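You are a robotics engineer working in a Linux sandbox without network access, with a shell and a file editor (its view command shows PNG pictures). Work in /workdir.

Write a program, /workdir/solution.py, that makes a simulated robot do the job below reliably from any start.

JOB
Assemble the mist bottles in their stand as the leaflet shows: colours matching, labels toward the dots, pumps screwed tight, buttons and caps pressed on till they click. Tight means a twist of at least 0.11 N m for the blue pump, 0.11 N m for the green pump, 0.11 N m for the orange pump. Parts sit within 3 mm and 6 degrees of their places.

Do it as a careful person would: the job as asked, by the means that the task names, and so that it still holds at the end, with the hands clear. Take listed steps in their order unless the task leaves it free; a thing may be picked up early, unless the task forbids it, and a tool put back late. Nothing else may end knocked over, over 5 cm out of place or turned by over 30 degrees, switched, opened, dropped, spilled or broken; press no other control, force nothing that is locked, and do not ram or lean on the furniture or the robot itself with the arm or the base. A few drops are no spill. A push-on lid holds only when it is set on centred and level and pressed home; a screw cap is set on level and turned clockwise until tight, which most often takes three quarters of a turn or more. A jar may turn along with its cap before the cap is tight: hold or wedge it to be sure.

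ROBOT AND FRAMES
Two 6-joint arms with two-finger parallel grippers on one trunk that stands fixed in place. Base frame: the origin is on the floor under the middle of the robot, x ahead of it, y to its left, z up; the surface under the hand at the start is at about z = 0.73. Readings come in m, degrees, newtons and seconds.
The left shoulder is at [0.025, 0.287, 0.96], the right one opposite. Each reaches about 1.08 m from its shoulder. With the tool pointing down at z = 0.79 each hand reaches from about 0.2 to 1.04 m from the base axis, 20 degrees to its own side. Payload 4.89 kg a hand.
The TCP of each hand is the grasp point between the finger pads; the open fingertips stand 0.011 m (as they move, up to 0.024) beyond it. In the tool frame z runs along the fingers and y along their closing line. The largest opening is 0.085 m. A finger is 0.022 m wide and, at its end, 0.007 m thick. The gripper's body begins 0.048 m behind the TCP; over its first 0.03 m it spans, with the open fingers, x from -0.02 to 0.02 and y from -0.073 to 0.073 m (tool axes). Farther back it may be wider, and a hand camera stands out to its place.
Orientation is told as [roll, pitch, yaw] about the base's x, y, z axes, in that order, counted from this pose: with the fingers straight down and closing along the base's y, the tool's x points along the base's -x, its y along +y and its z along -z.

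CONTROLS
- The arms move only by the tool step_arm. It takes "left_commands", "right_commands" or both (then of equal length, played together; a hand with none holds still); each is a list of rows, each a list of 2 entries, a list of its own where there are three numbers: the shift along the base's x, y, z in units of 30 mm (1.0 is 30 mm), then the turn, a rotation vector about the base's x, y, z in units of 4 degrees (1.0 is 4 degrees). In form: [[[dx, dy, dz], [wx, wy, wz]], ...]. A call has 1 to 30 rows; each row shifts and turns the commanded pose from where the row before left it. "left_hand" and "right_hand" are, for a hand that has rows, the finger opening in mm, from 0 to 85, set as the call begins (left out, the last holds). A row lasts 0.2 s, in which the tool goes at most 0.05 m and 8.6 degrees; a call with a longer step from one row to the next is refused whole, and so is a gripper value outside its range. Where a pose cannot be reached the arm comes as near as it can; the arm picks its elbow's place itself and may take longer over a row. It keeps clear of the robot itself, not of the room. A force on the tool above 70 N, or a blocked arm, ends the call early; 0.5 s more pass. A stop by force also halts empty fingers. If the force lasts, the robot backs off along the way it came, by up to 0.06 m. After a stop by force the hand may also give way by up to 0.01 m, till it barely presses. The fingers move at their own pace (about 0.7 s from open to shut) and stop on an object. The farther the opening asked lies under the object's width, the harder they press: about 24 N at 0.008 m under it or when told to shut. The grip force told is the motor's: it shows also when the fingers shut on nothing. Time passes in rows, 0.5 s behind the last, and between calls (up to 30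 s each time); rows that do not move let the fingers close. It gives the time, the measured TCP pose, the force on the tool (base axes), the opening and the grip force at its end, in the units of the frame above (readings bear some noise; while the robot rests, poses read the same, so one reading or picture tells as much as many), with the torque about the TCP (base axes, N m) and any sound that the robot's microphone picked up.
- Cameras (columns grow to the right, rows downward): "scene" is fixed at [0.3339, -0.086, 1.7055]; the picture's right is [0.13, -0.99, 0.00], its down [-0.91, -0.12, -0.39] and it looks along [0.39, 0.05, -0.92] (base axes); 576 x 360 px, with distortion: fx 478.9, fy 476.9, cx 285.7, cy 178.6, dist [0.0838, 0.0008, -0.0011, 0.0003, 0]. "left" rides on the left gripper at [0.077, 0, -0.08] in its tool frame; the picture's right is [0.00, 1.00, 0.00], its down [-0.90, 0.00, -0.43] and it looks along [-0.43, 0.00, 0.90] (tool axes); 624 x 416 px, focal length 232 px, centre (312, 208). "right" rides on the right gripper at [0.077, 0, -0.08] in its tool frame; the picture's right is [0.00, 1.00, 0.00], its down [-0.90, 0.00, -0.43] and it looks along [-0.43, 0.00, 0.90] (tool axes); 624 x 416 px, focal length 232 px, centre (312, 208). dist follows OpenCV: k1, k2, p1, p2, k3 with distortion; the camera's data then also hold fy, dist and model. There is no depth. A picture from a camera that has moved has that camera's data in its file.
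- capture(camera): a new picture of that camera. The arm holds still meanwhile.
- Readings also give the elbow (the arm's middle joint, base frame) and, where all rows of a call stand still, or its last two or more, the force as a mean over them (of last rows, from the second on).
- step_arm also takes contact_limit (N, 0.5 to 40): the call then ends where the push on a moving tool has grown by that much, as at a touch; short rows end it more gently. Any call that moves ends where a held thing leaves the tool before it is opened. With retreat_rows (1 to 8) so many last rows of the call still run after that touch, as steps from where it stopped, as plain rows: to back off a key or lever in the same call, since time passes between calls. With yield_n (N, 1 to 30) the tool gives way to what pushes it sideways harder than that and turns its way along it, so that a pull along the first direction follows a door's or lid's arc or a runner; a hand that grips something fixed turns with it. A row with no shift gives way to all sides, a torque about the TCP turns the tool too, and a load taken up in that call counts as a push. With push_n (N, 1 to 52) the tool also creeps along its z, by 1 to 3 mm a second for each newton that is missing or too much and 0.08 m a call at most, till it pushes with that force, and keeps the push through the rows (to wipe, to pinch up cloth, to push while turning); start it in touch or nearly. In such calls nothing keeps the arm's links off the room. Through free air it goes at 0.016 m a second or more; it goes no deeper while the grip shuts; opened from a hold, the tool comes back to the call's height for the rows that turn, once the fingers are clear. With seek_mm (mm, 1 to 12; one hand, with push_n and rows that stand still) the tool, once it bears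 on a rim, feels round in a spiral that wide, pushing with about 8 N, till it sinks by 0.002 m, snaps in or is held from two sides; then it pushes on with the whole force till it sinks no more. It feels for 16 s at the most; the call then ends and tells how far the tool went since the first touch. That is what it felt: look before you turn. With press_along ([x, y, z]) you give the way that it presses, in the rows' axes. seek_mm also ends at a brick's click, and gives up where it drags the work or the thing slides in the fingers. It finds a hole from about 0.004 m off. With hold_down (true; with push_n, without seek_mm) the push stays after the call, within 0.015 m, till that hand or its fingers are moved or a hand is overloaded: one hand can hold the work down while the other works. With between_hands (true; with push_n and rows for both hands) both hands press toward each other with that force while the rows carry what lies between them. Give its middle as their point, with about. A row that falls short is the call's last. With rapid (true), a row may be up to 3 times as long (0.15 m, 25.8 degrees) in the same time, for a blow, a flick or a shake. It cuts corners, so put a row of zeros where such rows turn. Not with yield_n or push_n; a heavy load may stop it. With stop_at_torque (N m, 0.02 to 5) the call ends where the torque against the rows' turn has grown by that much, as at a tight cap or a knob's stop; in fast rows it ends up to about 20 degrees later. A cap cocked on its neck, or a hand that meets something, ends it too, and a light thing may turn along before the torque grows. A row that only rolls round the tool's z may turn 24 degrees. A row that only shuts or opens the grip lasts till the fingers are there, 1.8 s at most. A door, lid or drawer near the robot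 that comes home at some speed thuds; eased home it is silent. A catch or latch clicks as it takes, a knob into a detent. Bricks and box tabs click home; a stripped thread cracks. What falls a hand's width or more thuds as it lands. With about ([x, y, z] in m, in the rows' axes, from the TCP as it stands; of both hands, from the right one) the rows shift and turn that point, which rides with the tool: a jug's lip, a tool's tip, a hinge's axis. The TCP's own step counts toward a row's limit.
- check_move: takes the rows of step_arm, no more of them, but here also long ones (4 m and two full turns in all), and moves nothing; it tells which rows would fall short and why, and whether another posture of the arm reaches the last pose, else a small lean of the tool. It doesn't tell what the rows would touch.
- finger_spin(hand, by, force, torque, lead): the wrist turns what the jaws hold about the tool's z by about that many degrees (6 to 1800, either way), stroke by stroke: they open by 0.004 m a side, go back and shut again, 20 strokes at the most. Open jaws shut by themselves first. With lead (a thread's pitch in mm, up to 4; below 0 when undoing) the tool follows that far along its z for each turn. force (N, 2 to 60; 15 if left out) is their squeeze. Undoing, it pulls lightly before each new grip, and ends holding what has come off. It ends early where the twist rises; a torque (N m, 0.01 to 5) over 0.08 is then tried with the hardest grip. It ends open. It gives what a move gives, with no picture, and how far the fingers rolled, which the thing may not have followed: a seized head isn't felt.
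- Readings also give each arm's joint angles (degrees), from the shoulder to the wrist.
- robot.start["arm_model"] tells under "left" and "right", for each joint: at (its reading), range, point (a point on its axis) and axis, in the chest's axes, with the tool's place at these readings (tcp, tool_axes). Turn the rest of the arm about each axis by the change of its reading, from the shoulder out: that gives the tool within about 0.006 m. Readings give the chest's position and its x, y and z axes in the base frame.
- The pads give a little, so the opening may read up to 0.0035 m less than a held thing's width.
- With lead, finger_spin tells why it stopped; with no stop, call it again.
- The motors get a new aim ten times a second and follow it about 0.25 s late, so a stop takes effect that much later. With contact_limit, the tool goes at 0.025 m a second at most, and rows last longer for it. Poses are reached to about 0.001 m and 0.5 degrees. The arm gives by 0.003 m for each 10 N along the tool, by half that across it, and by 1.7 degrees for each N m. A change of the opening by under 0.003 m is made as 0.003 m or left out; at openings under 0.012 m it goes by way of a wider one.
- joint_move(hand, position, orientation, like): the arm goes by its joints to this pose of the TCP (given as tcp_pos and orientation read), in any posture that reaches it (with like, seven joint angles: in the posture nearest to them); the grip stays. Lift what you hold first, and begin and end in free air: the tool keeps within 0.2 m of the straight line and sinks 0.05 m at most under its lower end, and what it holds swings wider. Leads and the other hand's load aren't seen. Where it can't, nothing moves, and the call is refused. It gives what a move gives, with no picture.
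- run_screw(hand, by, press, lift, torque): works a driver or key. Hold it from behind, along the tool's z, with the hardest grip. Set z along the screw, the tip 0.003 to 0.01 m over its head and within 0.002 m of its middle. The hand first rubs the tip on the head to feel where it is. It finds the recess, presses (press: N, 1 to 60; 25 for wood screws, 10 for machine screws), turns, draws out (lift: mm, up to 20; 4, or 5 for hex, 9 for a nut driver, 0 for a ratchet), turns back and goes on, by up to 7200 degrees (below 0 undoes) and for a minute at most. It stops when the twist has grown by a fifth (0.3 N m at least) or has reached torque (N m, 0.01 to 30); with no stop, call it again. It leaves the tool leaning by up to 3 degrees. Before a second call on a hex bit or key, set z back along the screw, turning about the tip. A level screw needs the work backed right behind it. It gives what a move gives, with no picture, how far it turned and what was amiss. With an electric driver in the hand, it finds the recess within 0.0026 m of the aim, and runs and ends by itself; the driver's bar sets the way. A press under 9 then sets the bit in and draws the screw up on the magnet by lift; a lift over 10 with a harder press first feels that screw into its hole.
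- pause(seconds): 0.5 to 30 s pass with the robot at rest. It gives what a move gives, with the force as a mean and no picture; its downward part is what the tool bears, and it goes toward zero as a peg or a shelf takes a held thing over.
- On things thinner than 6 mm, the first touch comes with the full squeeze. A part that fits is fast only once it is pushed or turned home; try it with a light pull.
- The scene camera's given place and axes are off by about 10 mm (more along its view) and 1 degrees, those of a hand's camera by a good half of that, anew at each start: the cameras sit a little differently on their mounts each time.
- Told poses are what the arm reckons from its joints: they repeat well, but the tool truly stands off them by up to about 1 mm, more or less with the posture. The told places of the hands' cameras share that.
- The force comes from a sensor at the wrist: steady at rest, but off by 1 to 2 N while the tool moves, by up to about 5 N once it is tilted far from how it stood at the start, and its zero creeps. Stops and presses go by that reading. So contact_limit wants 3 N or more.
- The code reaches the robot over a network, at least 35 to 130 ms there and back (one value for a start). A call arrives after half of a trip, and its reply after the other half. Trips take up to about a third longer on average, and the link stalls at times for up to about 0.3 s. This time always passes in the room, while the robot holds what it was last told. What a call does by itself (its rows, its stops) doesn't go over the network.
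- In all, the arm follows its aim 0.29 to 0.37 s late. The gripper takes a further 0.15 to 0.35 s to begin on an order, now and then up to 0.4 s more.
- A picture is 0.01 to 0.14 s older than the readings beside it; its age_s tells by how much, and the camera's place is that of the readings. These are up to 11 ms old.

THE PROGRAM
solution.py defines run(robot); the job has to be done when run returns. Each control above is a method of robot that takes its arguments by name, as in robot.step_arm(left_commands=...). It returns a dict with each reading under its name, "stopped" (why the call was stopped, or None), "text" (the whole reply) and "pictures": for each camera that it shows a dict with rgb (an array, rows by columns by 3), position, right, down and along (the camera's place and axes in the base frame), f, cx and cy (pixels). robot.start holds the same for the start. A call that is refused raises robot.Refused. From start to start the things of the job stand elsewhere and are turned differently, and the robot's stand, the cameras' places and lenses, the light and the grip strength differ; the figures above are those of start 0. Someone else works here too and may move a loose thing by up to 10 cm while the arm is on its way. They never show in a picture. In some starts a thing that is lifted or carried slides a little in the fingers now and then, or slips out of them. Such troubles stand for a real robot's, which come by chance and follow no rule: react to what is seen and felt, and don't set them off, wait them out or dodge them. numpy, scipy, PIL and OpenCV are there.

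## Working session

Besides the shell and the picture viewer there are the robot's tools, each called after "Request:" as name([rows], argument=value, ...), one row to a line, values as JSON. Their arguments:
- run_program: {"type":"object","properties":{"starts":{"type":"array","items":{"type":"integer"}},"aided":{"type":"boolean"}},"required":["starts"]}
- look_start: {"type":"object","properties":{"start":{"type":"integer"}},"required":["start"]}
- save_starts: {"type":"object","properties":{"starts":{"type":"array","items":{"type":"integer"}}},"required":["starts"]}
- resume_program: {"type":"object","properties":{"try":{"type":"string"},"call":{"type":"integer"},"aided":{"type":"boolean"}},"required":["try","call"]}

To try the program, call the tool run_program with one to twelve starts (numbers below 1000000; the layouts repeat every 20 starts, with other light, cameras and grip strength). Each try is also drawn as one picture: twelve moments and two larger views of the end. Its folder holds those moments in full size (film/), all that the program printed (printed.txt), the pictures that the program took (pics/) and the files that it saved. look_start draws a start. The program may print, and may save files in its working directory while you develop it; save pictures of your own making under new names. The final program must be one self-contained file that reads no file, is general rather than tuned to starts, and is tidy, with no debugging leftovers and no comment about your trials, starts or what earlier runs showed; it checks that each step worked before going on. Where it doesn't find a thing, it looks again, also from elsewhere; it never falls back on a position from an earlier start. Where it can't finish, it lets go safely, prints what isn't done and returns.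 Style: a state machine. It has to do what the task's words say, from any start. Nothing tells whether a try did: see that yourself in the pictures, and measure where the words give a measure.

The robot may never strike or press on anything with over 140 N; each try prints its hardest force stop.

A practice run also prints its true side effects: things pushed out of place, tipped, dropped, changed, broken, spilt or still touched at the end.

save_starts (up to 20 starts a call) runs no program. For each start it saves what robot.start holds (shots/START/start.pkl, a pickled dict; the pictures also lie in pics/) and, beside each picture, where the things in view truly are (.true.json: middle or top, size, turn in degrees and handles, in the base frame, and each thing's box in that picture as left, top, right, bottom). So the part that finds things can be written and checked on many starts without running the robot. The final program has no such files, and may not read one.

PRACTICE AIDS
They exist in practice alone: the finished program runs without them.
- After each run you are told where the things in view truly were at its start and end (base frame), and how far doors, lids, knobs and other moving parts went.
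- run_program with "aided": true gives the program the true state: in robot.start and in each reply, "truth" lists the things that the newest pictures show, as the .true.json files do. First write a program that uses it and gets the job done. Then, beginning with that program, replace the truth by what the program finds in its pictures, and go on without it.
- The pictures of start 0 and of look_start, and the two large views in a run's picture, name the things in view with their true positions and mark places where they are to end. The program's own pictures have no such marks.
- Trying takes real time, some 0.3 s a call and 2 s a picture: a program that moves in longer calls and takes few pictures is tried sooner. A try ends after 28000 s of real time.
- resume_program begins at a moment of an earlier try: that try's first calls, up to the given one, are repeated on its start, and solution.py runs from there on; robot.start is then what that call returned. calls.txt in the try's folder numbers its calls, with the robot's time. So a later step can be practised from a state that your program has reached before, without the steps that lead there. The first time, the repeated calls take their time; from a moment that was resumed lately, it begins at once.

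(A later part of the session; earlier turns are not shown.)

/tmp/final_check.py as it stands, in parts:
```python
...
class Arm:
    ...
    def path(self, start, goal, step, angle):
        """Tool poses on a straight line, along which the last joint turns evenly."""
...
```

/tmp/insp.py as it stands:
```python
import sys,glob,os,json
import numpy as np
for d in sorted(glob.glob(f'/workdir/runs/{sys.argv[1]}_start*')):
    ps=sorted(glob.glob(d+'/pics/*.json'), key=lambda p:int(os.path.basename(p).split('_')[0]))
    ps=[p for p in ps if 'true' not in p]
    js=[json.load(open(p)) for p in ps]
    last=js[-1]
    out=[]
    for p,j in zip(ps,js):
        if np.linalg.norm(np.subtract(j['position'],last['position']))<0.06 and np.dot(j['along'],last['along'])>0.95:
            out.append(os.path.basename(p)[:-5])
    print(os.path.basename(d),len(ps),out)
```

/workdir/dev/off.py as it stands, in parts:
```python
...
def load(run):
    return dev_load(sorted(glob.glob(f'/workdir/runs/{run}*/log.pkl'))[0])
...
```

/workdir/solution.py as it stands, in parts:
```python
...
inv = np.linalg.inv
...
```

View /tmp/leaf.png

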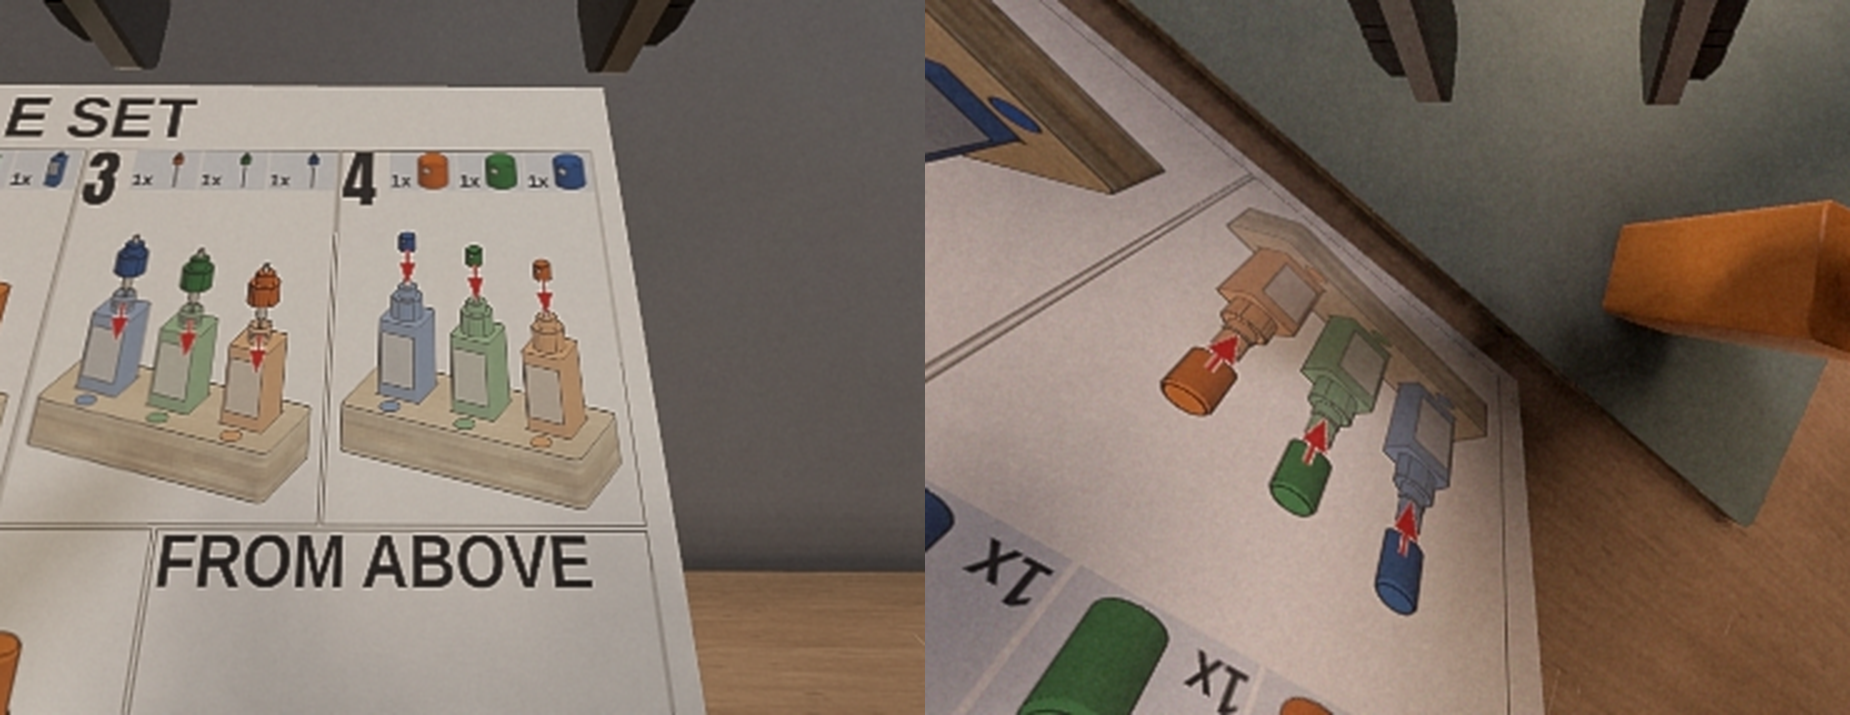

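Request:
run_program(starts=[112,113,114,115,116,117,118,119,120,121,122,123], aided=false)

```text
start 112: the program ran to its end; ended at 981 s after 407 calls; force stops 0; side effects: none; picture: runs/036_start112/film.png
truly, at the start (base frame, m): blue mist bottle middle [0.495, 0.197, 0.795], turned -84.0 degrees; green mist bottle middle [0.717, -0.061, 0.795], turned -120.0 degrees; orange mist bottle middle [0.475, -0.025, 0.795], turned 114.0 degrees; blue pump middle [0.7, -0.33, 0.807], turned -90.0 degrees; blue spray button middle [0.746, -0.292, 0.749], turned 41.0 degrees; blue dust cap middle [0.538, -0.299, 0.753], turned 114.0 degrees; green pump middle [0.7, -0.22, 0.807], turned -90.0 degrees; green spray button middle [0.482, -0.148, 0.749], turned 59.0 degrees; green dust cap middle [0.482, -0.286, 0.753], turned 65.0 degrees; orange pump middle [0.7, -0.275, 0.807], turned -90.0 degrees; orange spray button middle [0.507, 0.036, 0.749], turned 125.0 degrees; orange dust cap middle [0.506, -0.362, 0.753], turned 50.0 degrees; bottle stand middle [0.569, -0.05, 0.76], turned -90.0 degrees; mist bottle board middle [0.615, -0.05, 0.78], turned -90.0 degrees; mist bottle leaflet middle [0.883, -0.05, 0.863], turned -90.0 degrees
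truly, at the end (base frame, m): blue mist bottle middle [0.575, 0.012, 0.803], turned -90.0 degrees; green mist bottle middle [0.575, -0.051, 0.803], turned -91.0 degrees; orange mist bottle middle [0.575, -0.113, 0.803], turned -92.0 degrees; blue pump middle [0.575, 0.012, 0.82], turned -66.0 degrees; blue spray button middle [0.575, 0.012, 0.877], turned 57.0 degrees; green pump middle [0.575, -0.051, 0.82], turned -122.0 degrees; green spray button middle [0.575, -0.051, 0.877], turned 61.0 degrees; green dust cap middle [0.575, -0.051, 0.875], turned -117.0 degrees; orange pump middle [0.575, -0.113, 0.82], turned -33.0 degrees; orange dust cap middle [0.575, -0.113, 0.875], turned -41.0 degrees
FIT: the right arm was stopped: stopped in row 1 (right hand): the held thing left the tool; the commanded pose is now the measured one
The orange bottle has slipped out of the fingers.
SET_DOWN: the right arm was stopped: stopped in row 11 (right hand): the held thing left the tool; the commanded pose is now the measured one
The green cap has slipped out of the fingers.
All three bottles are assembled.

start 113: the program ran to its end; ended at 1070 s after 439 calls; force stops 0; side effects: none; picture: runs/036_start113/film.png
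truly, at the start (base frame, m): blue mist bottle middle [0.459, 0.181, 0.795], turned 21.0 degrees; green mist bottle middle [0.724, 0.081, 0.795], turned 157.0 degrees; orange mist bottle middle [0.696, 0.181, 0.795], turned 110.0 degrees; blue pump middle [0.7, -0.38, 0.807], turned -90.0 degrees; blue spray button middle [0.487, -0.392, 0.749], turned -117.0 degrees; blue dust cap middle [0.555, -0.348, 0.753], turned 0.0 degrees; green pump middle [0.7, -0.27, 0.807], turned -90.0 degrees; green spray button middle [0.542, -0.386, 0.749], turned 127.0 degrees; green dust cap middle [0.485, -0.084, 0.753], turned 165.0 degrees; orange pump middle [0.7, -0.325, 0.807], turned -90.0 degrees; orange spray button middle [0.567, 0.024, 0.749], turned -41.0 degrees; orange dust cap middle [0.746, -0.351, 0.753], turned 127.0 degrees; bottle stand middle [0.569, -0.1, 0.76], turned -90.0 degrees; mist bottle board middle [0.615, -0.1, 0.78], turned -90.0 degrees; mist bottle leaflet middle [0.883, -0.1, 0.863], turned -90.0 degrees
truly, at the end (base frame, m): blue mist bottle middle [0.576, -0.038, 0.803], turned -91.0 degrees; green mist bottle middle [0.576, -0.101, 0.803], turned -90.0 degrees; orange mist bottle middle [0.576, -0.163, 0.803], turned -91.0 degrees; blue pump middle [0.576, -0.038, 0.82], turned -69.0 degrees; blue spray button middle [0.576, -0.038, 0.877], turned -89.0 degrees; blue dust cap middle [0.576, -0.038, 0.875], turned -20.0 degrees; green pump middle [0.576, -0.101, 0.82], turned -32.0 degrees; green spray button middle [0.576, -0.101, 0.877], turned -140.0 degrees; green dust cap middle [0.576, -0.101, 0.875], turned 137.0 degrees; orange pump middle [0.576, -0.163, 0.82], turned -27.0 degrees; orange spray button middle [0.576, -0.163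, 0.877], turned 84.0 degrees; orange dust cap middle [0.576, -0.163, 0.875], turned -47.0 degrees
All three bottles are assembled.

start 114: the program ran to its end; ended at 1108 s after 434 calls; force stops 0; side effects: none; picture: runs/036_start114/film.png
truly, at the start (base frame, m): blue mist bottle middle [0.568, 0.294, 0.795], turned -18.0 degrees; green mist bottle middle [0.668, 0.159, 0.795], turned 21.0 degrees; orange mist bottle middle [0.568, 0.139, 0.795], turned 53.0 degrees; blue pump middle [0.7, -0.28, 0.807], turned -90.0 degrees; blue spray button middle [0.491, 0.1, 0.749], turned -109.0 degrees; blue dust cap middle [0.5, -0.098, 0.753], turned -142.0 degrees; green pump middle [0.7, -0.17, 0.807], turned -90.0 degrees; green spray button middle [0.569, -0.127, 0.749], turned -144.0 degrees; green dust cap middle [0.659, -0.254, 0.753], turned -11.0 degrees; orange pump middle [0.7, -0.225, 0.807], turned -90.0 degrees; orange spray button middle [0.473, -0.171, 0.749], turned 87.0 degrees; orange dust cap middle [0.597, -0.372, 0.741], turned -75.0 degrees; bottle stand middle [0.569, 0.0, 0.76], turned -90.0 degrees; mist bottle board middle [0.615, 0.0, 0.78], turned -90.0 degrees; mist bottle leaflet middle [0.883, 0.0, 0.863], turned -90.0 degrees
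truly, at the end (base frame, m): blue mist bottle middle [0.576, 0.062, 0.803], turned -92.0 degrees; green mist bottle middle [0.575, 0.0, 0.803], turned -91.0 degrees; orange mist bottle middle [0.574, -0.062, 0.803], turned -92.0 degrees; blue pump middle [0.576, 0.062, 0.82], turned -82.0 degrees; blue spray button middle [0.576, 0.062, 0.877], turned -105.0 degrees; blue dust cap middle [0.576, 0.062, 0.875], turned -180.0 degrees; green pump middle [0.575, 0.0, 0.82], turned -49.0 degrees; green spray button middle [0.575, 0.0, 0.877], turned 129.0 degrees; green dust cap middle [0.575, 0.0, 0.875], turned 111.0 degrees; orange pump middle [0.574, -0.062, 0.82], turned -124.0 degrees; orange spray button middle [0.574, -0.062, 0.877], turned 83.0 degrees; orange dust cap middle [0.574, -0.062, 0.875], turned 122.0 degrees
The green cap may have moved.
The green cap is not where it was seen.
All three bottles are assembled.

start 115: the program ran to its end; ended at 1005 s after 388 calls; force stops 0; side effects: none; picture: runs/036_start115/film.png
truly, at the start (base frame, m): blue mist bottle middle [0.648, 0.216, 0.795], turned -84.0 degrees; green mist bottle middle [0.837, 0.115, 0.795], turned 55.0 degrees; orange mist bottle middle [0.728, 0.203, 0.795], turned 111.0 degrees; blue pump middle [0.8, -0.33, 0.807], turned -90.0 degrees; blue spray button middle [0.567, -0.098, 0.749], turned 161.0 degrees; blue dust cap middle [0.629, -0.176, 0.753], turned 177.0 degrees; green pump middle [0.8, -0.22, 0.807], turned -90.0 degrees; green spray button middle [0.667, -0.21, 0.749], turned 85.0 degrees; green dust cap middle [0.41, -0.058, 0.741], turned 169.0 degrees; orange pump middle [0.8, -0.275, 0.807], turned -90.0 degrees; orange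 spray button middle [0.658, -0.242, 0.749], turned 100.0 degrees; orange dust cap middle [0.657, -0.28, 0.753], turned -122.0 degrees; bottle stand middle [0.669, -0.05, 0.76], turned -90.0 degrees; mist bottle board middle [0.715, -0.05, 0.78], turned -90.0 degrees
truly, at the end (base frame, m): blue mist bottle middle [0.676, 0.011, 0.803], turned -90.0 degrees; green mist bottle middle [0.676, -0.051, 0.803], turned -91.0 degrees; orange mist bottle middle [0.676, -0.113, 0.803], turned -91.0 degrees; blue pump middle [0.676, 0.011, 0.82], turned -64.0 degrees; blue spray button middle [0.676, 0.011, 0.877], turned 159.0 degrees; blue dust cap middle [0.676, 0.011, 0.875], turned -57.0 degrees; green pump middle [0.676, -0.051, 0.82], turned -126.0 degrees; green dust cap middle [0.676, -0.051, 0.875], turned 172.0 degrees; orange pump middle [0.676, -0.113, 0.82], turned -28.0 degrees; orange spray button middle [0.676, -0.113, 0.877], turned 31.0 degrees; orange dust cap middle [0.676, -0.113, 0.875], turned -57.0 degrees
All three bottles are assembled.

start 116: the program ran to its end; ended at 1097 s after 451 calls; force stops 0; side effects: none; picture: runs/036_start116/film.png
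truly, at the start (base frame, m): blue mist bottle middle [0.605, 0.215, 0.795], turned -126.0 degrees; green mist bottle middle [0.706, -0.038, 0.795], turned 72.0 degrees; orange mist bottle middle [0.767, 0.263, 0.795], turned 158.0 degrees; blue pump middle [0.75, -0.33, 0.807], turned -90.0 degrees; blue spray button middle [0.813, -0.408, 0.739], turned 72.0 degrees; blue dust cap middle [0.547, -0.252, 0.753], turned -176.0 degrees; green pump middle [0.75, -0.22, 0.807], turned -90.0 degrees; green spray button middle [0.506, -0.135, 0.749], turned -58.0 degrees; green dust cap middle [0.527, -0.19, 0.753], turned 177.0 degrees; orange pump middle [0.75, -0.275, 0.807], turned -90.0 degrees; orange spray button middle [0.508, -0.221, 0.749], turned -175.0 degrees; orange dust cap middle [0.791, -0.315, 0.753], turned -44.0 degrees; bottle stand middle [0.619, -0.05, 0.76], turned -90.0 degrees; mist bottle board middle [0.665, -0.05, 0.78], turned -90.0 degrees
truly, at the end (base frame, m): blue mist bottle middle [0.626, 0.012, 0.803], turned -88.0 degrees; green mist bottle middle [0.626, -0.05, 0.803], turned -89.0 degrees; orange mist bottle middle [0.626, -0.112, 0.803], turned -90.0 degrees; blue pump middle [0.626, 0.012, 0.82], turned -73.0 degrees; blue dust cap middle [0.626, 0.012, 0.875], turned 175.0 degrees; green pump middle [0.626, -0.05, 0.82], turned -116.0 degrees; green spray button middle [0.626, -0.05, 0.877], turned -57.0 degrees; green dust cap middle [0.626, -0.05, 0.875], turned -173.0 degrees; orange pump middle [0.626, -0.112, 0.82], turned -118.0 degrees; orange spray button middle [0.626, -0.112, 0.877], turned 111.0 degrees; orange dust cap middle [0.626, -0.112, 0.875], turned -61.0 degrees
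The blue bottle has slid in the fingers.
SET_DOWN: the right arm was stopped: stopped in row 21 (right hand): the held thing left the tool; the commanded pose is now the measured one
The blue button has slipped out of the fingers.
All three bottles are assembled.

start 117: the program ran to its end; ended at 967 s after 389 calls; force stops 0; side effects: none; picture: runs/036_start117/film.png
truly, at the start (base frame, m): blue mist bottle middle [0.709, 0.273, 0.795], turned 67.0 degrees; green mist bottle middle [0.681, 0.179, 0.795], turned 147.0 degrees; orange mist bottle middle [0.456, 0.234, 0.795], turned -35.0 degrees; blue pump middle [0.7, -0.28, 0.807], turned -90.0 degrees; blue spray button middle [0.518, -0.245, 0.749], turned 91.0 degrees; blue dust cap middle [0.461, 0.144, 0.753], turned 137.0 degrees; green pump middle [0.7, -0.17, 0.807], turned -90.0 degrees; green spray button middle [0.52, -0.339, 0.737], turned 33.0 degrees; green dust cap middle [0.5, -0.171, 0.753], turned 157.0 degrees; orange pump middle [0.7, -0.225, 0.807], turned -90.0 degrees; orange spray button middle [0.764, -0.229, 0.749], turned -72.0 degrees; orange dust cap middle [0.472, -0.29, 0.753], turned 140.0 degrees; bottle stand middle [0.569, 0.0, 0.76], turned -90.0 degrees; mist bottle board middle [0.615, 0.0, 0.78], turned -90.0 degrees; mist bottle leaflet middle [0.883, 0.0, 0.863], turned -90.0 degrees
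truly, at the end (base frame, m): blue mist bottle middle [0.575, 0.061, 0.803], turned -90.0 degrees; green mist bottle middle [0.575, 0.0, 0.803], turned -89.0 degrees; orange mist bottle middle [0.575, -0.062, 0.803], turned -89.0 degrees; blue pump middle [0.575, 0.061, 0.82], turned -80.0 degrees; blue spray button middle [0.575, 0.061, 0.877], turned 93.0 degrees; blue dust cap middle [0.575, 0.061, 0.875], turned -1.0 degrees; green pump middle [0.575, 0.0, 0.82], turned -123.0 degrees; green spray button middle [0.575, 0.0, 0.877], turned 135.0 degrees; green dust cap middle [0.575, 0.0, 0.875], turned -179.0 degrees; orange pump middle [0.575, -0.062, 0.82], turned -122.0 degrees; orange spray button middle [0.575, -0.062, 0.877], turned -61.0 degrees; orange dust cap middle [0.575, -0.062, 0.875], turned -34.0 degrees
truly, parts that move: light switch rocker turns from -7 (shut) to 7 (open) degrees: 7 at the start, 7 to 7 on the way, 7 at the end
All three bottles are assembled.

start 118: the program ran to its end; ended at 1076 s after 435 calls; force stops 0; side effects: none; picture: runs/036_start118/film.png
truly, at the start (base frame, m): blue mist bottle middle [0.574, 0.278, 0.795], turned 9.0 degrees; green mist bottle middle [0.683, 0.014, 0.795], turned -2.0 degrees; orange mist bottle middle [0.478, 0.261, 0.795], turned 9.0 degrees; blue pump middle [0.7, -0.28, 0.807], turned -90.0 degrees; blue spray button middle [0.477, -0.074, 0.749], turned -122.0 degrees; blue dust cap middle [0.756, -0.225, 0.753], turned 140.0 degrees; green pump middle [0.7, -0.17, 0.807], turned -90.0 degrees; green spray button middle [0.544, -0.2, 0.749], turned -124.0 degrees; green dust cap middle [0.661, -0.313, 0.753], turned 149.0 degrees; orange pump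 middle [0.7, -0.225, 0.807], turned -90.0 degrees; orange spray button middle [0.49, -0.35, 0.737], turned -177.0 degrees; orange dust cap middle [0.555, -0.317, 0.753], turned 174.0 degrees; bottle stand middle [0.569, 0.0, 0.76], turned -90.0 degrees; mist bottle board middle [0.615, 0.0, 0.78], turned -90.0 degrees; mist bottle leaflet middle [0.883, 0.0, 0.863], turned -90.0 degrees
truly, at the end (base frame, m): blue mist bottle middle [0.575, 0.062, 0.803], turned -91.0 degrees; green mist bottle middle [0.575, 0.0, 0.803], turned -92.0 degrees; orange mist bottle middle [0.575, -0.062, 0.803], turned -91.0 degrees; blue pump middle [0.575, 0.062, 0.82], turned -70.0 degrees; blue spray button middle [0.575, 0.062, 0.877], turned -127.0 degrees; blue dust cap middle [0.575, 0.062, 0.875], turned -164.0 degrees; green pump middle [0.575, 0.0, 0.82], turned -128.0 degrees; green spray button middle [0.575, 0.0, 0.877], turned -124.0 degrees; green dust cap middle [0.575, 0.0, 0.875], turned -134.0 degrees; orange pump middle [0.575, -0.062, 0.82], turned -127.0 degrees; orange spray button middle [0.575, -0.062, 0.877], turned -116.0 degrees; orange dust cap middle [0.575, -0.062, 0.875], turned 169.0 degrees
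The blue button is not where it was seen.
All three bottles are assembled.

start 119: the program ran to its end; ended at 1194 s after 460 calls; force stops 0; side effects: none; picture: runs/036_start119/film.png
truly, at the start (base frame, m): blue mist bottle middle [0.618, 0.508, 0.747], turned 59.0 degrees; green mist bottle middle [0.777, 0.122, 0.795], turned 151.0 degrees; orange mist bottle middle [0.569, 0.237, 0.795], turned 167.0 degrees; blue pump middle [0.75, -0.18, 0.807], turned -90.0 degrees; blue spray button middle [0.509, -0.094, 0.749], turned -122.0 degrees; blue dust cap middle [0.512, 0.123, 0.753], turned 158.0 degrees; green pump middle [0.75, -0.07, 0.807], turned -90.0 degrees; green spray button middle [0.518, 0.016, 0.749], turned -123.0 degrees; green dust cap middle [0.602, -0.025, 0.753], turned -48.0 degrees; orange pump middle [0.75, -0.125, 0.807], turned -90.0 degrees; orange spray button middle [0.629, -0.248, 0.737], turned -2.0 degrees; orange dust cap middle [0.811, -0.173, 0.753], turned -180.0 degrees; bottle stand middle [0.619, 0.1, 0.76], turned -90.0 degrees; mist bottle board middle [0.665, 0.1, 0.78], turned -90.0 degrees
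truly, at the end (base frame, m): blue mist bottle middle [0.626, 0.164, 0.803], turned -89.0 degrees; green mist bottle middle [0.626, 0.101, 0.803], turned -91.0 degrees; orange mist bottle middle [0.626, 0.04, 0.803], turned -89.0 degrees; blue pump middle [0.626, 0.164, 0.82], turned -81.0 degrees; blue dust cap middle [0.626, 0.164, 0.875], turned -31.0 degrees; green pump middle [0.626, 0.101, 0.82], turned -125.0 degrees; green spray button middle [0.626, 0.101, 0.877], turned -107.0 degrees; green dust cap middle [0.626, 0.101, 0.875], turned -1.0 degrees; orange pump middle [0.626, 0.04, 0.82], turned -126.0 degrees; orange spray button middle [0.626, 0.04, 0.877], turned -42.0 degrees; orange dust cap middle [0.626, 0.04, 0.875], turned -165.0 degrees
The orange bottle may have moved.
PICK: the fingers met something on their way to the orange bottle
All three bottles are assembled.

start 120: the program ran to its end; ended at 1039 s after 431 calls; force stops 0; side effects: none; picture: runs/036_start120/film.png
truly, at the start (base frame, m): blue mist bottle middle [0.744, 0.267, 0.795], turned 159.0 degrees; green mist bottle middle [0.85, 0.142, 0.795], turned -95.0 degrees; orange mist bottle middle [0.826, 0.228, 0.795], turned -68.0 degrees; blue pump middle [0.8, -0.28, 0.807], turned -90.0 degrees; blue spray button middle [0.595, -0.036, 0.749], turned 77.0 degrees; blue dust cap middle [0.56, -0.362, 0.741], turned -92.0 degrees; green pump middle [0.8, -0.17, 0.807], turned -90.0 degrees; green spray button middle [0.873, -0.325, 0.749], turned -97.0 degrees; green dust cap middle [0.585, -0.255, 0.753], turned 88.0 degrees; orange pump middle [0.8, -0.225, 0.807], turned -90.0 degrees; orange spray button middle [0.635, -0.288, 0.749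], turned -135.0 degrees; orange dust cap middle [0.728, -0.289, 0.753], turned 173.0 degrees; bottle stand middle [0.669, 0.0, 0.76], turned -90.0 degrees; mist bottle board middle [0.715, 0.0, 0.78], turned -90.0 degrees
truly, at the end (base frame, m): blue mist bottle middle [0.676, 0.062, 0.803], turned -90.0 degrees; green mist bottle middle [0.676, 0.0, 0.803], turned -89.0 degrees; orange mist bottle middle [0.676, -0.062, 0.803], turned -89.0 degrees; blue pump middle [0.676, 0.062, 0.82], turned -73.0 degrees; blue spray button middle [0.676, 0.062, 0.877], turned 43.0 degrees; blue dust cap middle [0.676, 0.062, 0.875], turned -145.0 degrees; green pump middle [0.676, 0.0, 0.82], turned -124.0 degrees; green dust cap middle [0.676, 0.0, 0.875], turned 118.0 degrees; orange pump middle [0.676, -0.062, 0.82], turned -124.0 degrees; orange spray button middle [0.676, -0.062, 0.877], turned -129.0 degrees; orange dust cap middle [0.676, -0.062, 0.875], turned 178.0 degrees
The orange bottle has slid in the fingers.
SET_DOWN: the right arm was stopped: stopped in row 6 (right hand): the held thing left the tool; the commanded pose is now the measured one
The green cap has slipped out of the fingers.
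The green cap has slid in the fingers.
All three bottles are assembled.

start 121: the program ran to its end; ended at 1093 s after 443 calls; force stops 0; side effects: none; picture: runs/036_start121/film.png
truly, at the start (base frame, m): blue mist bottle middle [0.711, 0.275, 0.795], turned 116.0 degrees; green mist bottle middle [0.716, -0.094, 0.795], turned -163.0 degrees; orange mist bottle middle [0.468, 0.026, 0.795], turned -73.0 degrees; blue pump middle [0.7, -0.28, 0.807], turned -90.0 degrees; blue spray button middle [0.672, -0.315, 0.749], turned -32.0 degrees; blue dust cap middle [0.554, -0.142, 0.753], turned -97.0 degrees; green pump middle [0.7, -0.17, 0.807], turned -90.0 degrees; green spray button middle [0.528, -0.196, 0.749], turned 111.0 degrees; green dust cap middle [0.657, -0.264, 0.753], turned 143.0 degrees; orange pump middle [0.7, -0.225, 0.807], turned -90.0 degrees; orange spray button middle [0.505, 0.114, 0.749], turned -39.0 degrees; orange dust cap middle [0.404, -0.075, 0.741], turned 1.0 degrees; bottle stand middle [0.569, 0.0, 0.76], turned -90.0 degrees; mist bottle board middle [0.615, 0.0, 0.78], turned -90.0 degrees; mist bottle leaflet middle [0.883, 0.0, 0.863], turned -90.0 degrees
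truly, at the end (base frame, m): blue mist bottle middle [0.575, 0.062, 0.803], turned -89.0 degrees; green mist bottle middle [0.575, 0.0, 0.803], turned -90.0 degrees; orange mist bottle middle [0.575, -0.062, 0.803], turned -91.0 degrees; blue pump middle [0.575, 0.062, 0.82], turned -79.0 degrees; blue spray button middle [0.575, 0.062, 0.877], turned -57.0 degrees; blue dust cap middle [0.575, 0.062, 0.875], turned 172.0 degrees; green pump middle [0.575, 0.0, 0.82], turned -123.0 degrees; green spray button middle [0.575, 0.0, 0.877], turned 122.0 degrees; green dust cap middle [0.575, 0.0, 0.875], turned 177.0 degrees; orange pump middle [0.575, -0.062, 0.82], turned -123.0 degrees; orange spray button middle [0.575, -0.062, 0.877], turned -57.0 degrees; orange dust cap middle [0.575, -0.062, 0.875], turned -151.0 degrees
All three bottles are assembled.

start 122: the program ran to its end; ended at 1101 s after 443 calls; force stops 0; side effects: none; picture: runs/036_start122/film.png
truly, at the start (base frame, m): blue mist bottle middle [0.591, 0.242, 0.795], turned 121.0 degrees; green mist bottle middle [0.671, 0.141, 0.795], turned 125.0 degrees; orange mist bottle middle [0.727, 0.199, 0.795], turned 92.0 degrees; blue pump middle [0.7, -0.33, 0.807], turned -90.0 degrees; blue spray button middle [0.463, -0.151, 0.749], turned 176.0 degrees; blue dust cap middle [0.507, -0.233, 0.753], turned -123.0 degrees; green pump middle [0.7, -0.22, 0.807], turned -90.0 degrees; green spray button middle [0.425, -0.331, 0.737], turned -169.0 degrees; green dust cap middle [0.578, -0.376, 0.753], turned 160.0 degrees; orange pump middle [0.7, -0.275, 0.807], turned -90.0 degrees; orange dust cap middle [0.762, -0.291, 0.753], turned -176.0 degrees; bottle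 stand middle [0.569, -0.05, 0.76], turned -90.0 degrees; mist bottle board middle [0.615, -0.05, 0.78], turned -90.0 degrees; mist bottle leaflet middle [0.883, -0.05, 0.863], turned -90.0 degrees
truly, at the end (base frame, m): blue mist bottle middle [0.576, 0.012, 0.803], turned -90.0 degrees; green mist bottle middle [0.576, -0.05, 0.803], turned -89.0 degrees; orange mist bottle middle [0.576, -0.112, 0.803], turned -89.0 degrees; blue pump middle [0.576, 0.012, 0.82], turned -64.0 degrees; blue spray button middle [0.576, 0.012, 0.877], turned 162.0 degrees; blue dust cap middle [0.576, 0.012, 0.875], turned -1.0 degrees; green pump middle [0.576, -0.05, 0.82], turned -122.0 degrees; green dust cap middle [0.576, -0.05, 0.875], turned -150.0 degrees; orange pump middle [0.576, -0.112, 0.82], turned -25.0 degrees; orange dust cap middle [0.576, -0.112, 0.875], turned -24.0 degrees
All three bottles are assembled.

start 123: the program ran to its end; ended at 1058 s after 421 calls; force stops 0; side effects: none; picture: runs/036_start123/film.png
truly, at the start (base frame, m): blue mist bottle middle [0.664, 0.358, 0.795], turned -133.0 degrees; green mist bottle middle [0.737, 0.123, 0.795], turned 38.0 degrees; orange mist bottle middle [0.738, 0.314, 0.795], turned 137.0 degrees; blue pump middle [0.75, -0.23, 0.807], turned -90.0 degrees; blue dust cap middle [0.599, -0.254, 0.753], turned 161.0 degrees; green pump middle [0.75, -0.12, 0.807], turned -90.0 degrees; green spray button middle [0.492, -0.085, 0.737], turned -43.0 degrees; green dust cap middle [0.487, -0.138, 0.744], turned -168.0 degrees; orange pump middle [0.75, -0.175, 0.807], turned -90.0 degrees; orange spray button middle [0.536, 0.212, 0.749], turned -70.0 degrees; orange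 dust cap middle [0.513, -0.175, 0.753], turned 120.0 degrees; bottle stand middle [0.619, 0.05, 0.76], turned -90.0 degrees; mist bottle board middle [0.665, 0.05, 0.78], turned -90.0 degrees; mist bottle leaflet middle [0.933, 0.05, 0.863], turned -90.0 degrees
truly, at the end (base frame, m): blue mist bottle middle [0.626, 0.113, 0.803], turned -91.0 degrees; green mist bottle middle [0.626, 0.051, 0.803], turned -91.0 degrees; orange mist bottle middle [0.626, -0.012, 0.803], turned -89.0 degrees; blue pump middle [0.626, 0.113, 0.82], turned -83.0 degrees; blue dust cap middle [0.626, 0.113, 0.875], turned -59.0 degrees; green pump middle [0.626, 0.051, 0.82], turned -126.0 degrees; green spray button middle [0.626, 0.051, 0.877], turned -31.0 degrees; green dust cap middle [0.626, 0.051, 0.875], turned 133.0 degrees; orange pump middle [0.626, -0.012, 0.82], turned -116.0 degrees; orange spray button middle [0.626, -0.012, 0.877], turned -70.0 degrees; orange dust cap middle [0.626, -0.012, 0.875], turned -15.0 degrees
truly, parts that move: light switch rocker turns from -7 (shut) to 7 (open) degrees: 7 at the start, 7 to 7 on the way, 7 at the end
The orange bottle has slid in the fingers.
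All three bottles are assembled.
```

```bash
cd /workdir/runs; python /tmp/insp.py 036; cat > /tmp/both.py <<'EOF'
import sys,glob,os,json
import numpy as np
from PIL import Image, ImageDraw
run=sys.argv[1]
tiles=[]
for d in sorted(glob.glob(f'/workdir/runs/{run}_start*')):
    ps=sorted(glob.glob(d+'/pics/*.json'), key=lambda p:int(os.path.basename(p).split('_')[0]))
    ps=[p for p in ps if 'true' not in p]
    js=[json.load(open(p)) for p in ps]
    last=js[-1]
    m=[p for p,j in zip(ps,js) if np.linalg.norm(np.subtract(j['position'],last['position']))<0.06 and np.dot(j['along'],last['along'])>0.95]
    for p in ([None]+m)[-2:]:
        if p is None: tiles.append(Image.new('RGB',(312,280))); continue
        im=Image.open(p[:-5]+'.png').convert('RGB').rotate(180)
        im=im.crop((312,136,624,416)) if 'right' in p and last['along'][1]>0.2 else im.resize((312,208))
        ImageDraw.Draw(im).text((5,5),d[-3:]+' '+os.path.basename(p)[:-5],fill=(255,255,0))
        tiles.append(im)
out=Image.new('RGB',(312*6,280*4))
for i,t in enumerate(tiles): out.paste(t,((i%6)*312,(i//6)*280))
out.save('/tmp/both.png')
EOF
python /tmp/both.py 036
```

```text
036_start112 114 ['245_right', '308_right', '451_right']
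036_start113 120 ['230_right', '316_right', '483_right']
036_start114 122 ['321_right', '479_right']
036_start115 107 ['225_right', '283_right', '430_right']
036_start116 126 ['231_right', '333_right', '495_right']
036_start117 108 ['283_right', '428_right']
036_start118 121 ['312_right', '479_right']
036_start119 129 ['355_right', '505_right']
036_start120 121 ['292_right', '475_right']
036_start121 122 ['317_right', '486_right']
036_start122 125 ['240_right', '345_right', '489_right']
036_start123 116 ['302_right', '465_right']
```

View /tmp/both.png

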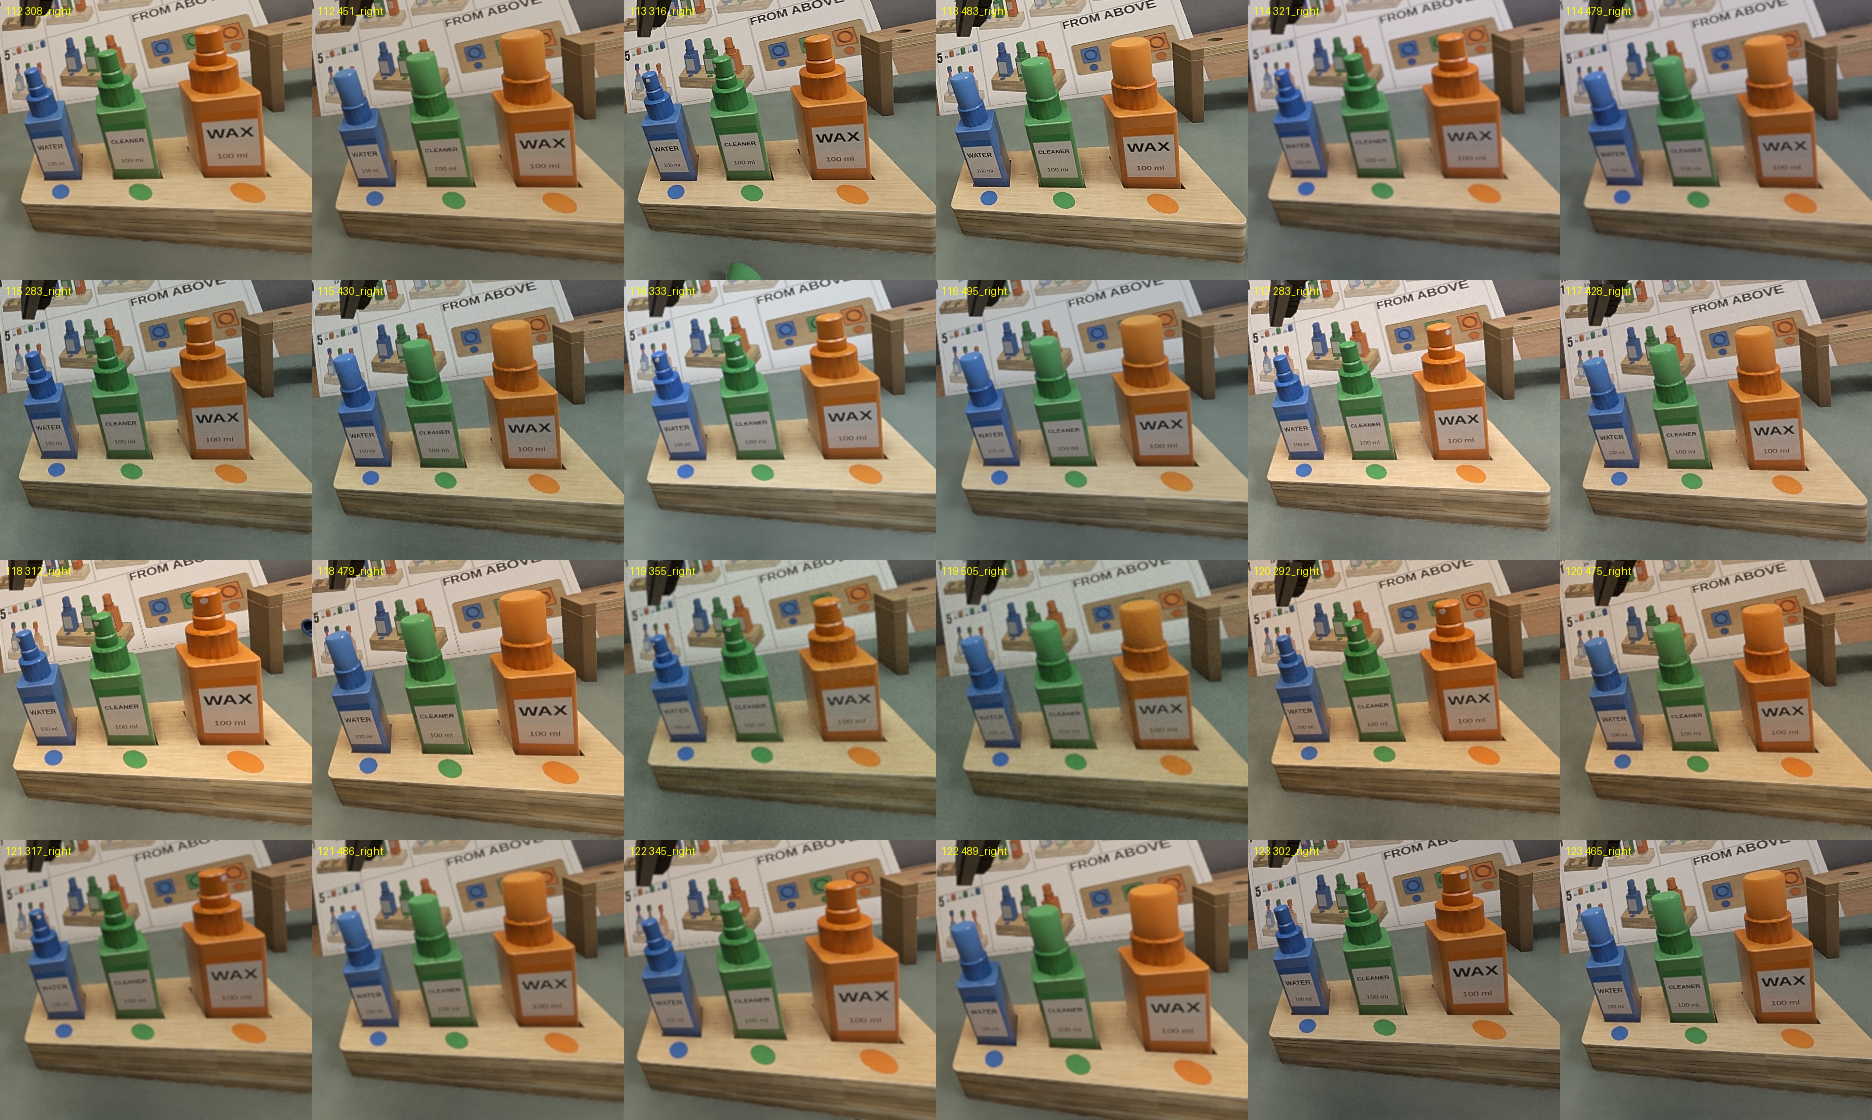

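```bash
cd /workdir/runs; ls 036_start119/pics/*.png | xargs -n1 basename | head -40 | tr '\n' ' '; python - <<'EOF'
import glob,os
from PIL import Image, ImageDraw
ps=sorted(glob.glob('036_start119/pics/*.png'), key=lambda p:int(os.path.basename(p).split('_')[0]))
ps=[p for p in ps if 28<=int(os.path.basename(p).split('_')[0])<=110][:25]
out=Image.new('RGB',(374*5,250*5))
for i,p in enumerate(ps):
    im=Image.open(p).convert('RGB').rotate(180).resize((374,250),Image.LANCZOS)
    ImageDraw.Draw(im).text((5,5),os.path.basename(p),fill=(255,255,0))
    out.paste(im,((i%5)*374,(i//5)*250))
out.save('/tmp/m.png')
EOF
```

```text
000_left.png 000_right.png 000_scene.png 002_left.png 004_right.png 008_left.png 011_left.png 013_left.png 016_left.png 018_left.png 021_left.png 025_right.png 028_right.png 031_right.png 034_right.png 036_right.png 039_right.png 043_left.png 046_left.png 050_left.png 052_left.png 055_left.png 057_left.png 068_left.png 072_left.png 076_left.png 080_left.png 084_left.png 091_left.png 093_left.png 097_left.png 101_left.png 103_left.png 106_left.png 114_left.png 116_left.png 118_left.png 123_left.png 126_left.png 133_left.png xargs: basename: terminated by signal 13
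```

View /tmp/m.png

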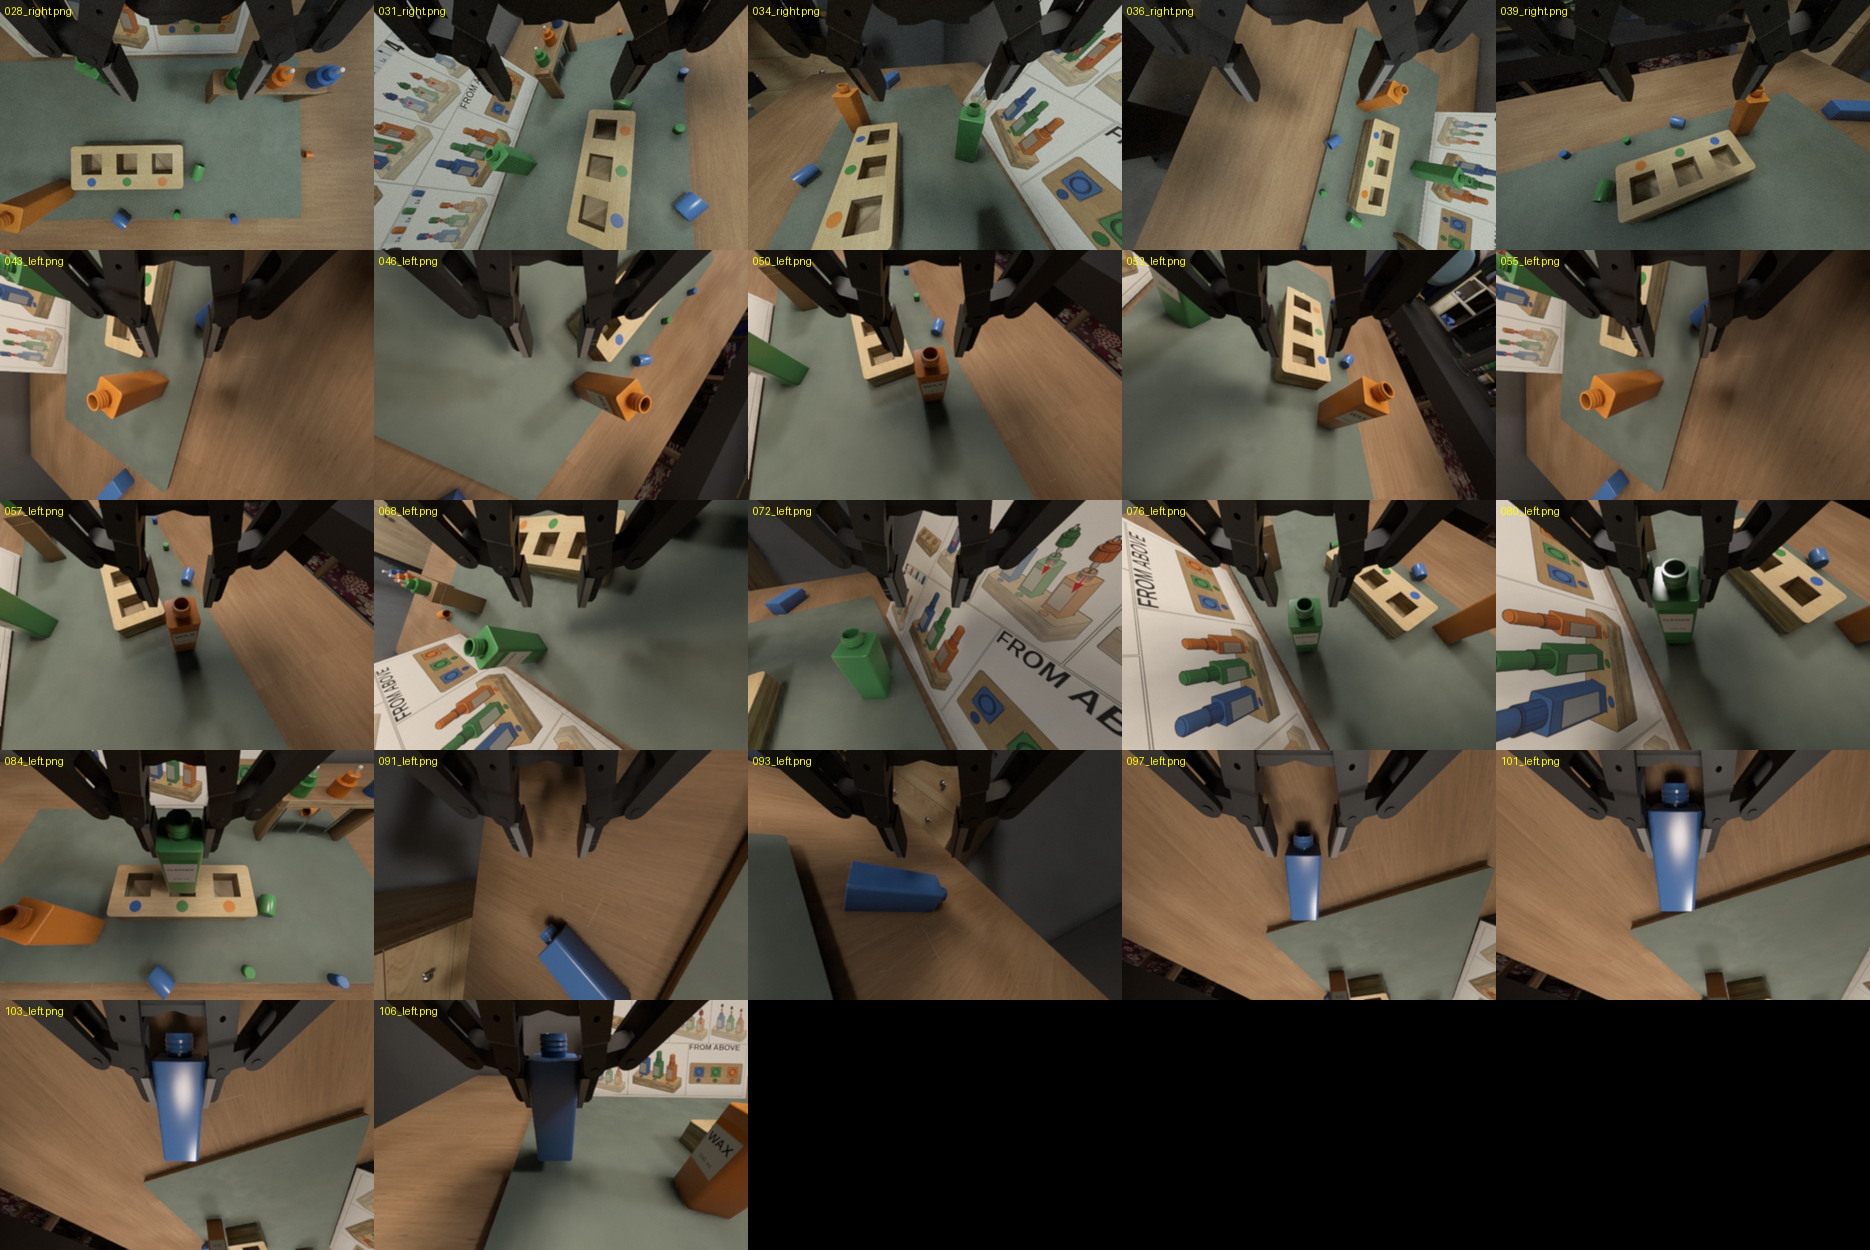

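```bash
cd /workdir/runs; sed -n 44,64p 036_start119/calls.txt; python - <<'EOF'
import json,numpy as np
from PIL import Image
for n in ('050','057','080'):
    j=json.load(open(f'036_start119/pics/{n}_left.json'))
    R=np.array([j['right'],j['down'],j['along']]).T
    # tool axes from camera axes
    C=np.array([[0,1,0],[-0.9,0,-0.43],[-0.43,0,0.9]]).T
    T=R@np.linalg.inv(C)
    p=np.array(j['position'])-T@np.array([.077,0,-.08])
    print(n,'tcp',p.round(4),'z',T[:,2].round(2),'y',T[:,1].round(2),'bottle in tool',(np.linalg.inv(T)@(np.array([.569,.237,.795])-p)).round(4))
a=[Image.open(f'036_start119/pics/{n}_left.png').convert('RGB').rotate(180).crop((212,90,412,290)).resize((800,800),Image.LANCZOS) for n in ('050','057')]
out=Image.new('RGB',(1600,800))
for i,t in enumerate(a): out.paste(t,(800*i,0))
out.save('/tmp/m.png')
EOF
grep -n "def follow" -A32 /workdir/solution.py | sed -n 1,45p; grep -n "def feel" -A28 /workdir/solution.py
```

```text
44 135.7 s capture
45 136.8 s step_arm
46 138.5 s step_arm
47 139.7 s step_arm
48 140.9 s step_arm
49 141.9 s step_arm
50 142.9 s step_arm
51 143.9 s step_arm
52 148.4 s step_arm
53 148.5 s capture
54 156.4 s step_arm
55 157.8 s step_arm
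56 158.0 s capture
57 165.0 s step_arm
58 166.2 s step_arm
59 166.3 s capture
60 167.4 s step_arm
61 170.1 s step_arm
62 172.1 s step_arm
63 172.3 s capture
64 173.5 s step_arm
050 tcp [0.5702 0.2375 0.8786] z [ 0. -0. -1.] y [ 0.92 -0.39  0.  ] bottle in tool [-0.001  -0.001   0.0834]
057 tcp [0.5694 0.2371 0.8781] z [ 0.    0.01 -1.  ] y [ 0.91 -0.41  0.  ] bottle in tool [-0.0008 -0.0004  0.0829]
080 tcp [0.776  0.1203 0.8333] z [ 0.  0. -1.] y [ 0.87 -0.49 -0.  ] bottle in tool [-0.001  -0.2376  0.0384]
1003:    def follow(self, pose, rise=0.0):
1004-        """Fit a pose that is nearly known. Gives it and its support, or None if it is hidden."""
1005-        turns = self.kind.square or 5 < slant(pose) < 175
1006-        if len(self.measure(pose, 2).weights) < 16:
1007-            return pose, None
1008-        return refine(pose, np.diag([3, 3, rise, 0, 0, 5 * turns]), self.measure, (5, 3, 2, 2))
1009-
1010-    def slide(self, pose, down):
1011-        """How far a held part has clearly slid along a way from the pose that it should have."""
1012-        closing = axis(self.views[0].tool, 1)
1013-        freedom = np.zeros((4, 6))
1014-        freedom[:3, :3] = 1.5 * down, 0.5 * np.cross(down, closing), 0.5 * closing
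1015-        freedom[3, 3:] = closing
1016-        fits = [refine(frame(way * down) @ pose, freedom, self.measure, (4, 2))
1017-                for way in range(-9, 22, 3)]
1018-        fits = [(backing, place(found - pose) @ down) for found, backing in fits]
1019-        unmoved = max([backing for backing, way in fits if abs(way) < 2.2], default=0.0)
1020-        backing, way = max(fits)
1021-        return way if backing > max(unmoved + 0.1, 0.25) else 0.0
1022-
1023-    def inspect(self):
1024-        """Whether the part is seen to sit right on the stand, and its pose if it is there."""
1025-        seat = self.part.pose
1026-        pose, backing = self.follow(seat, rise=6.0)
1027-        if backing is not None and backing < BORNE_OUT:
1028-            return False, None
1029-        labelled = self.kind is not BOTTLE or self.label_mark(self.views[0], pose) > -0.2
1030-        return labelled and pose[2, 3] - seat[2, 3] < 2.5, pose
1031-
1032-    def search(self):
1033-        """The merit and the pose of the best fit in all the views; no pose if there is none."""
1034-        best, hints = (0.0, None), self.hints()
1035-        for fit, (point, views) in itertools.product((Finder.fit_at, Finder.fit_leaning), hints):
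--
1556:    def follow_stand(self, view):
1557-        """Tell whether a picture shows the stand in its place; if not, find that place anew."""
1558-        stand, backing = check_stand(view, self.world.stand, self.world.part_boxes())
1559-        if backing > STAND_BORNE_OUT:
1560-            self.world.set_stand(stand)
1561-        else:
1562-            self.locate_stand()
1563-        return backing > STAND_BORNE_OUT
1564-
1565-    def is_gripping(self):
1566-        return abs(self.arm.jaw_gap() - self.plan_made.width + 1) < 3.8
468:    def feel(self, goal, force=TOUCH_FORCE, step=4.0):
469-        """Go slowly on a straight line until something is touched; tell the way that is left."""
470-        way = unit(place(goal) - place(self.aim))
471-        at_rest = self.read("contact_force")
472-        left = (place(goal) - place(self.aim)) @ way
473-        while left > 0.3:
474-            stopped = self.step(self.path(self.aim, goal, step, 2.0)[:30], contact_limit=force)
475-            before, left = left, (place(goal) - place(self.aim)) @ way
476-            if stopped:
477-                left = (place(goal) - place(self.measured())) @ way
478-                self.aim = frame(place(goal) - left * way, goal[:3, :3])
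479-                if "as much as was asked" not in stopped:
480-                    raise Setback(f"the {self.name} arm was stopped: {stopped}")
481-                pressing = length(self.read("contact_force") - at_rest) > force / 2
482-                if pressing or self.clicked or before - left < 1:
483-                    return left
484-        return 0.0
485-
486-    def push(self, force, **options):
487-        """Press straight down with the given force."""
488-        self.step(np.array([self.aim] * 5), push_n=force, press_along=[0, 0, -1], **options)
489-        self.aim, self.sunk = frame(place(self.measured()), self.aim[:3, :3]), GIVE * force
490-
491-    def push_till_click(self):
492-        for force in CLICK_FORCES:
493-            if not self.clicked:
494-                self.push(force)
495-
496-    def set_jaws(self, opening):
```

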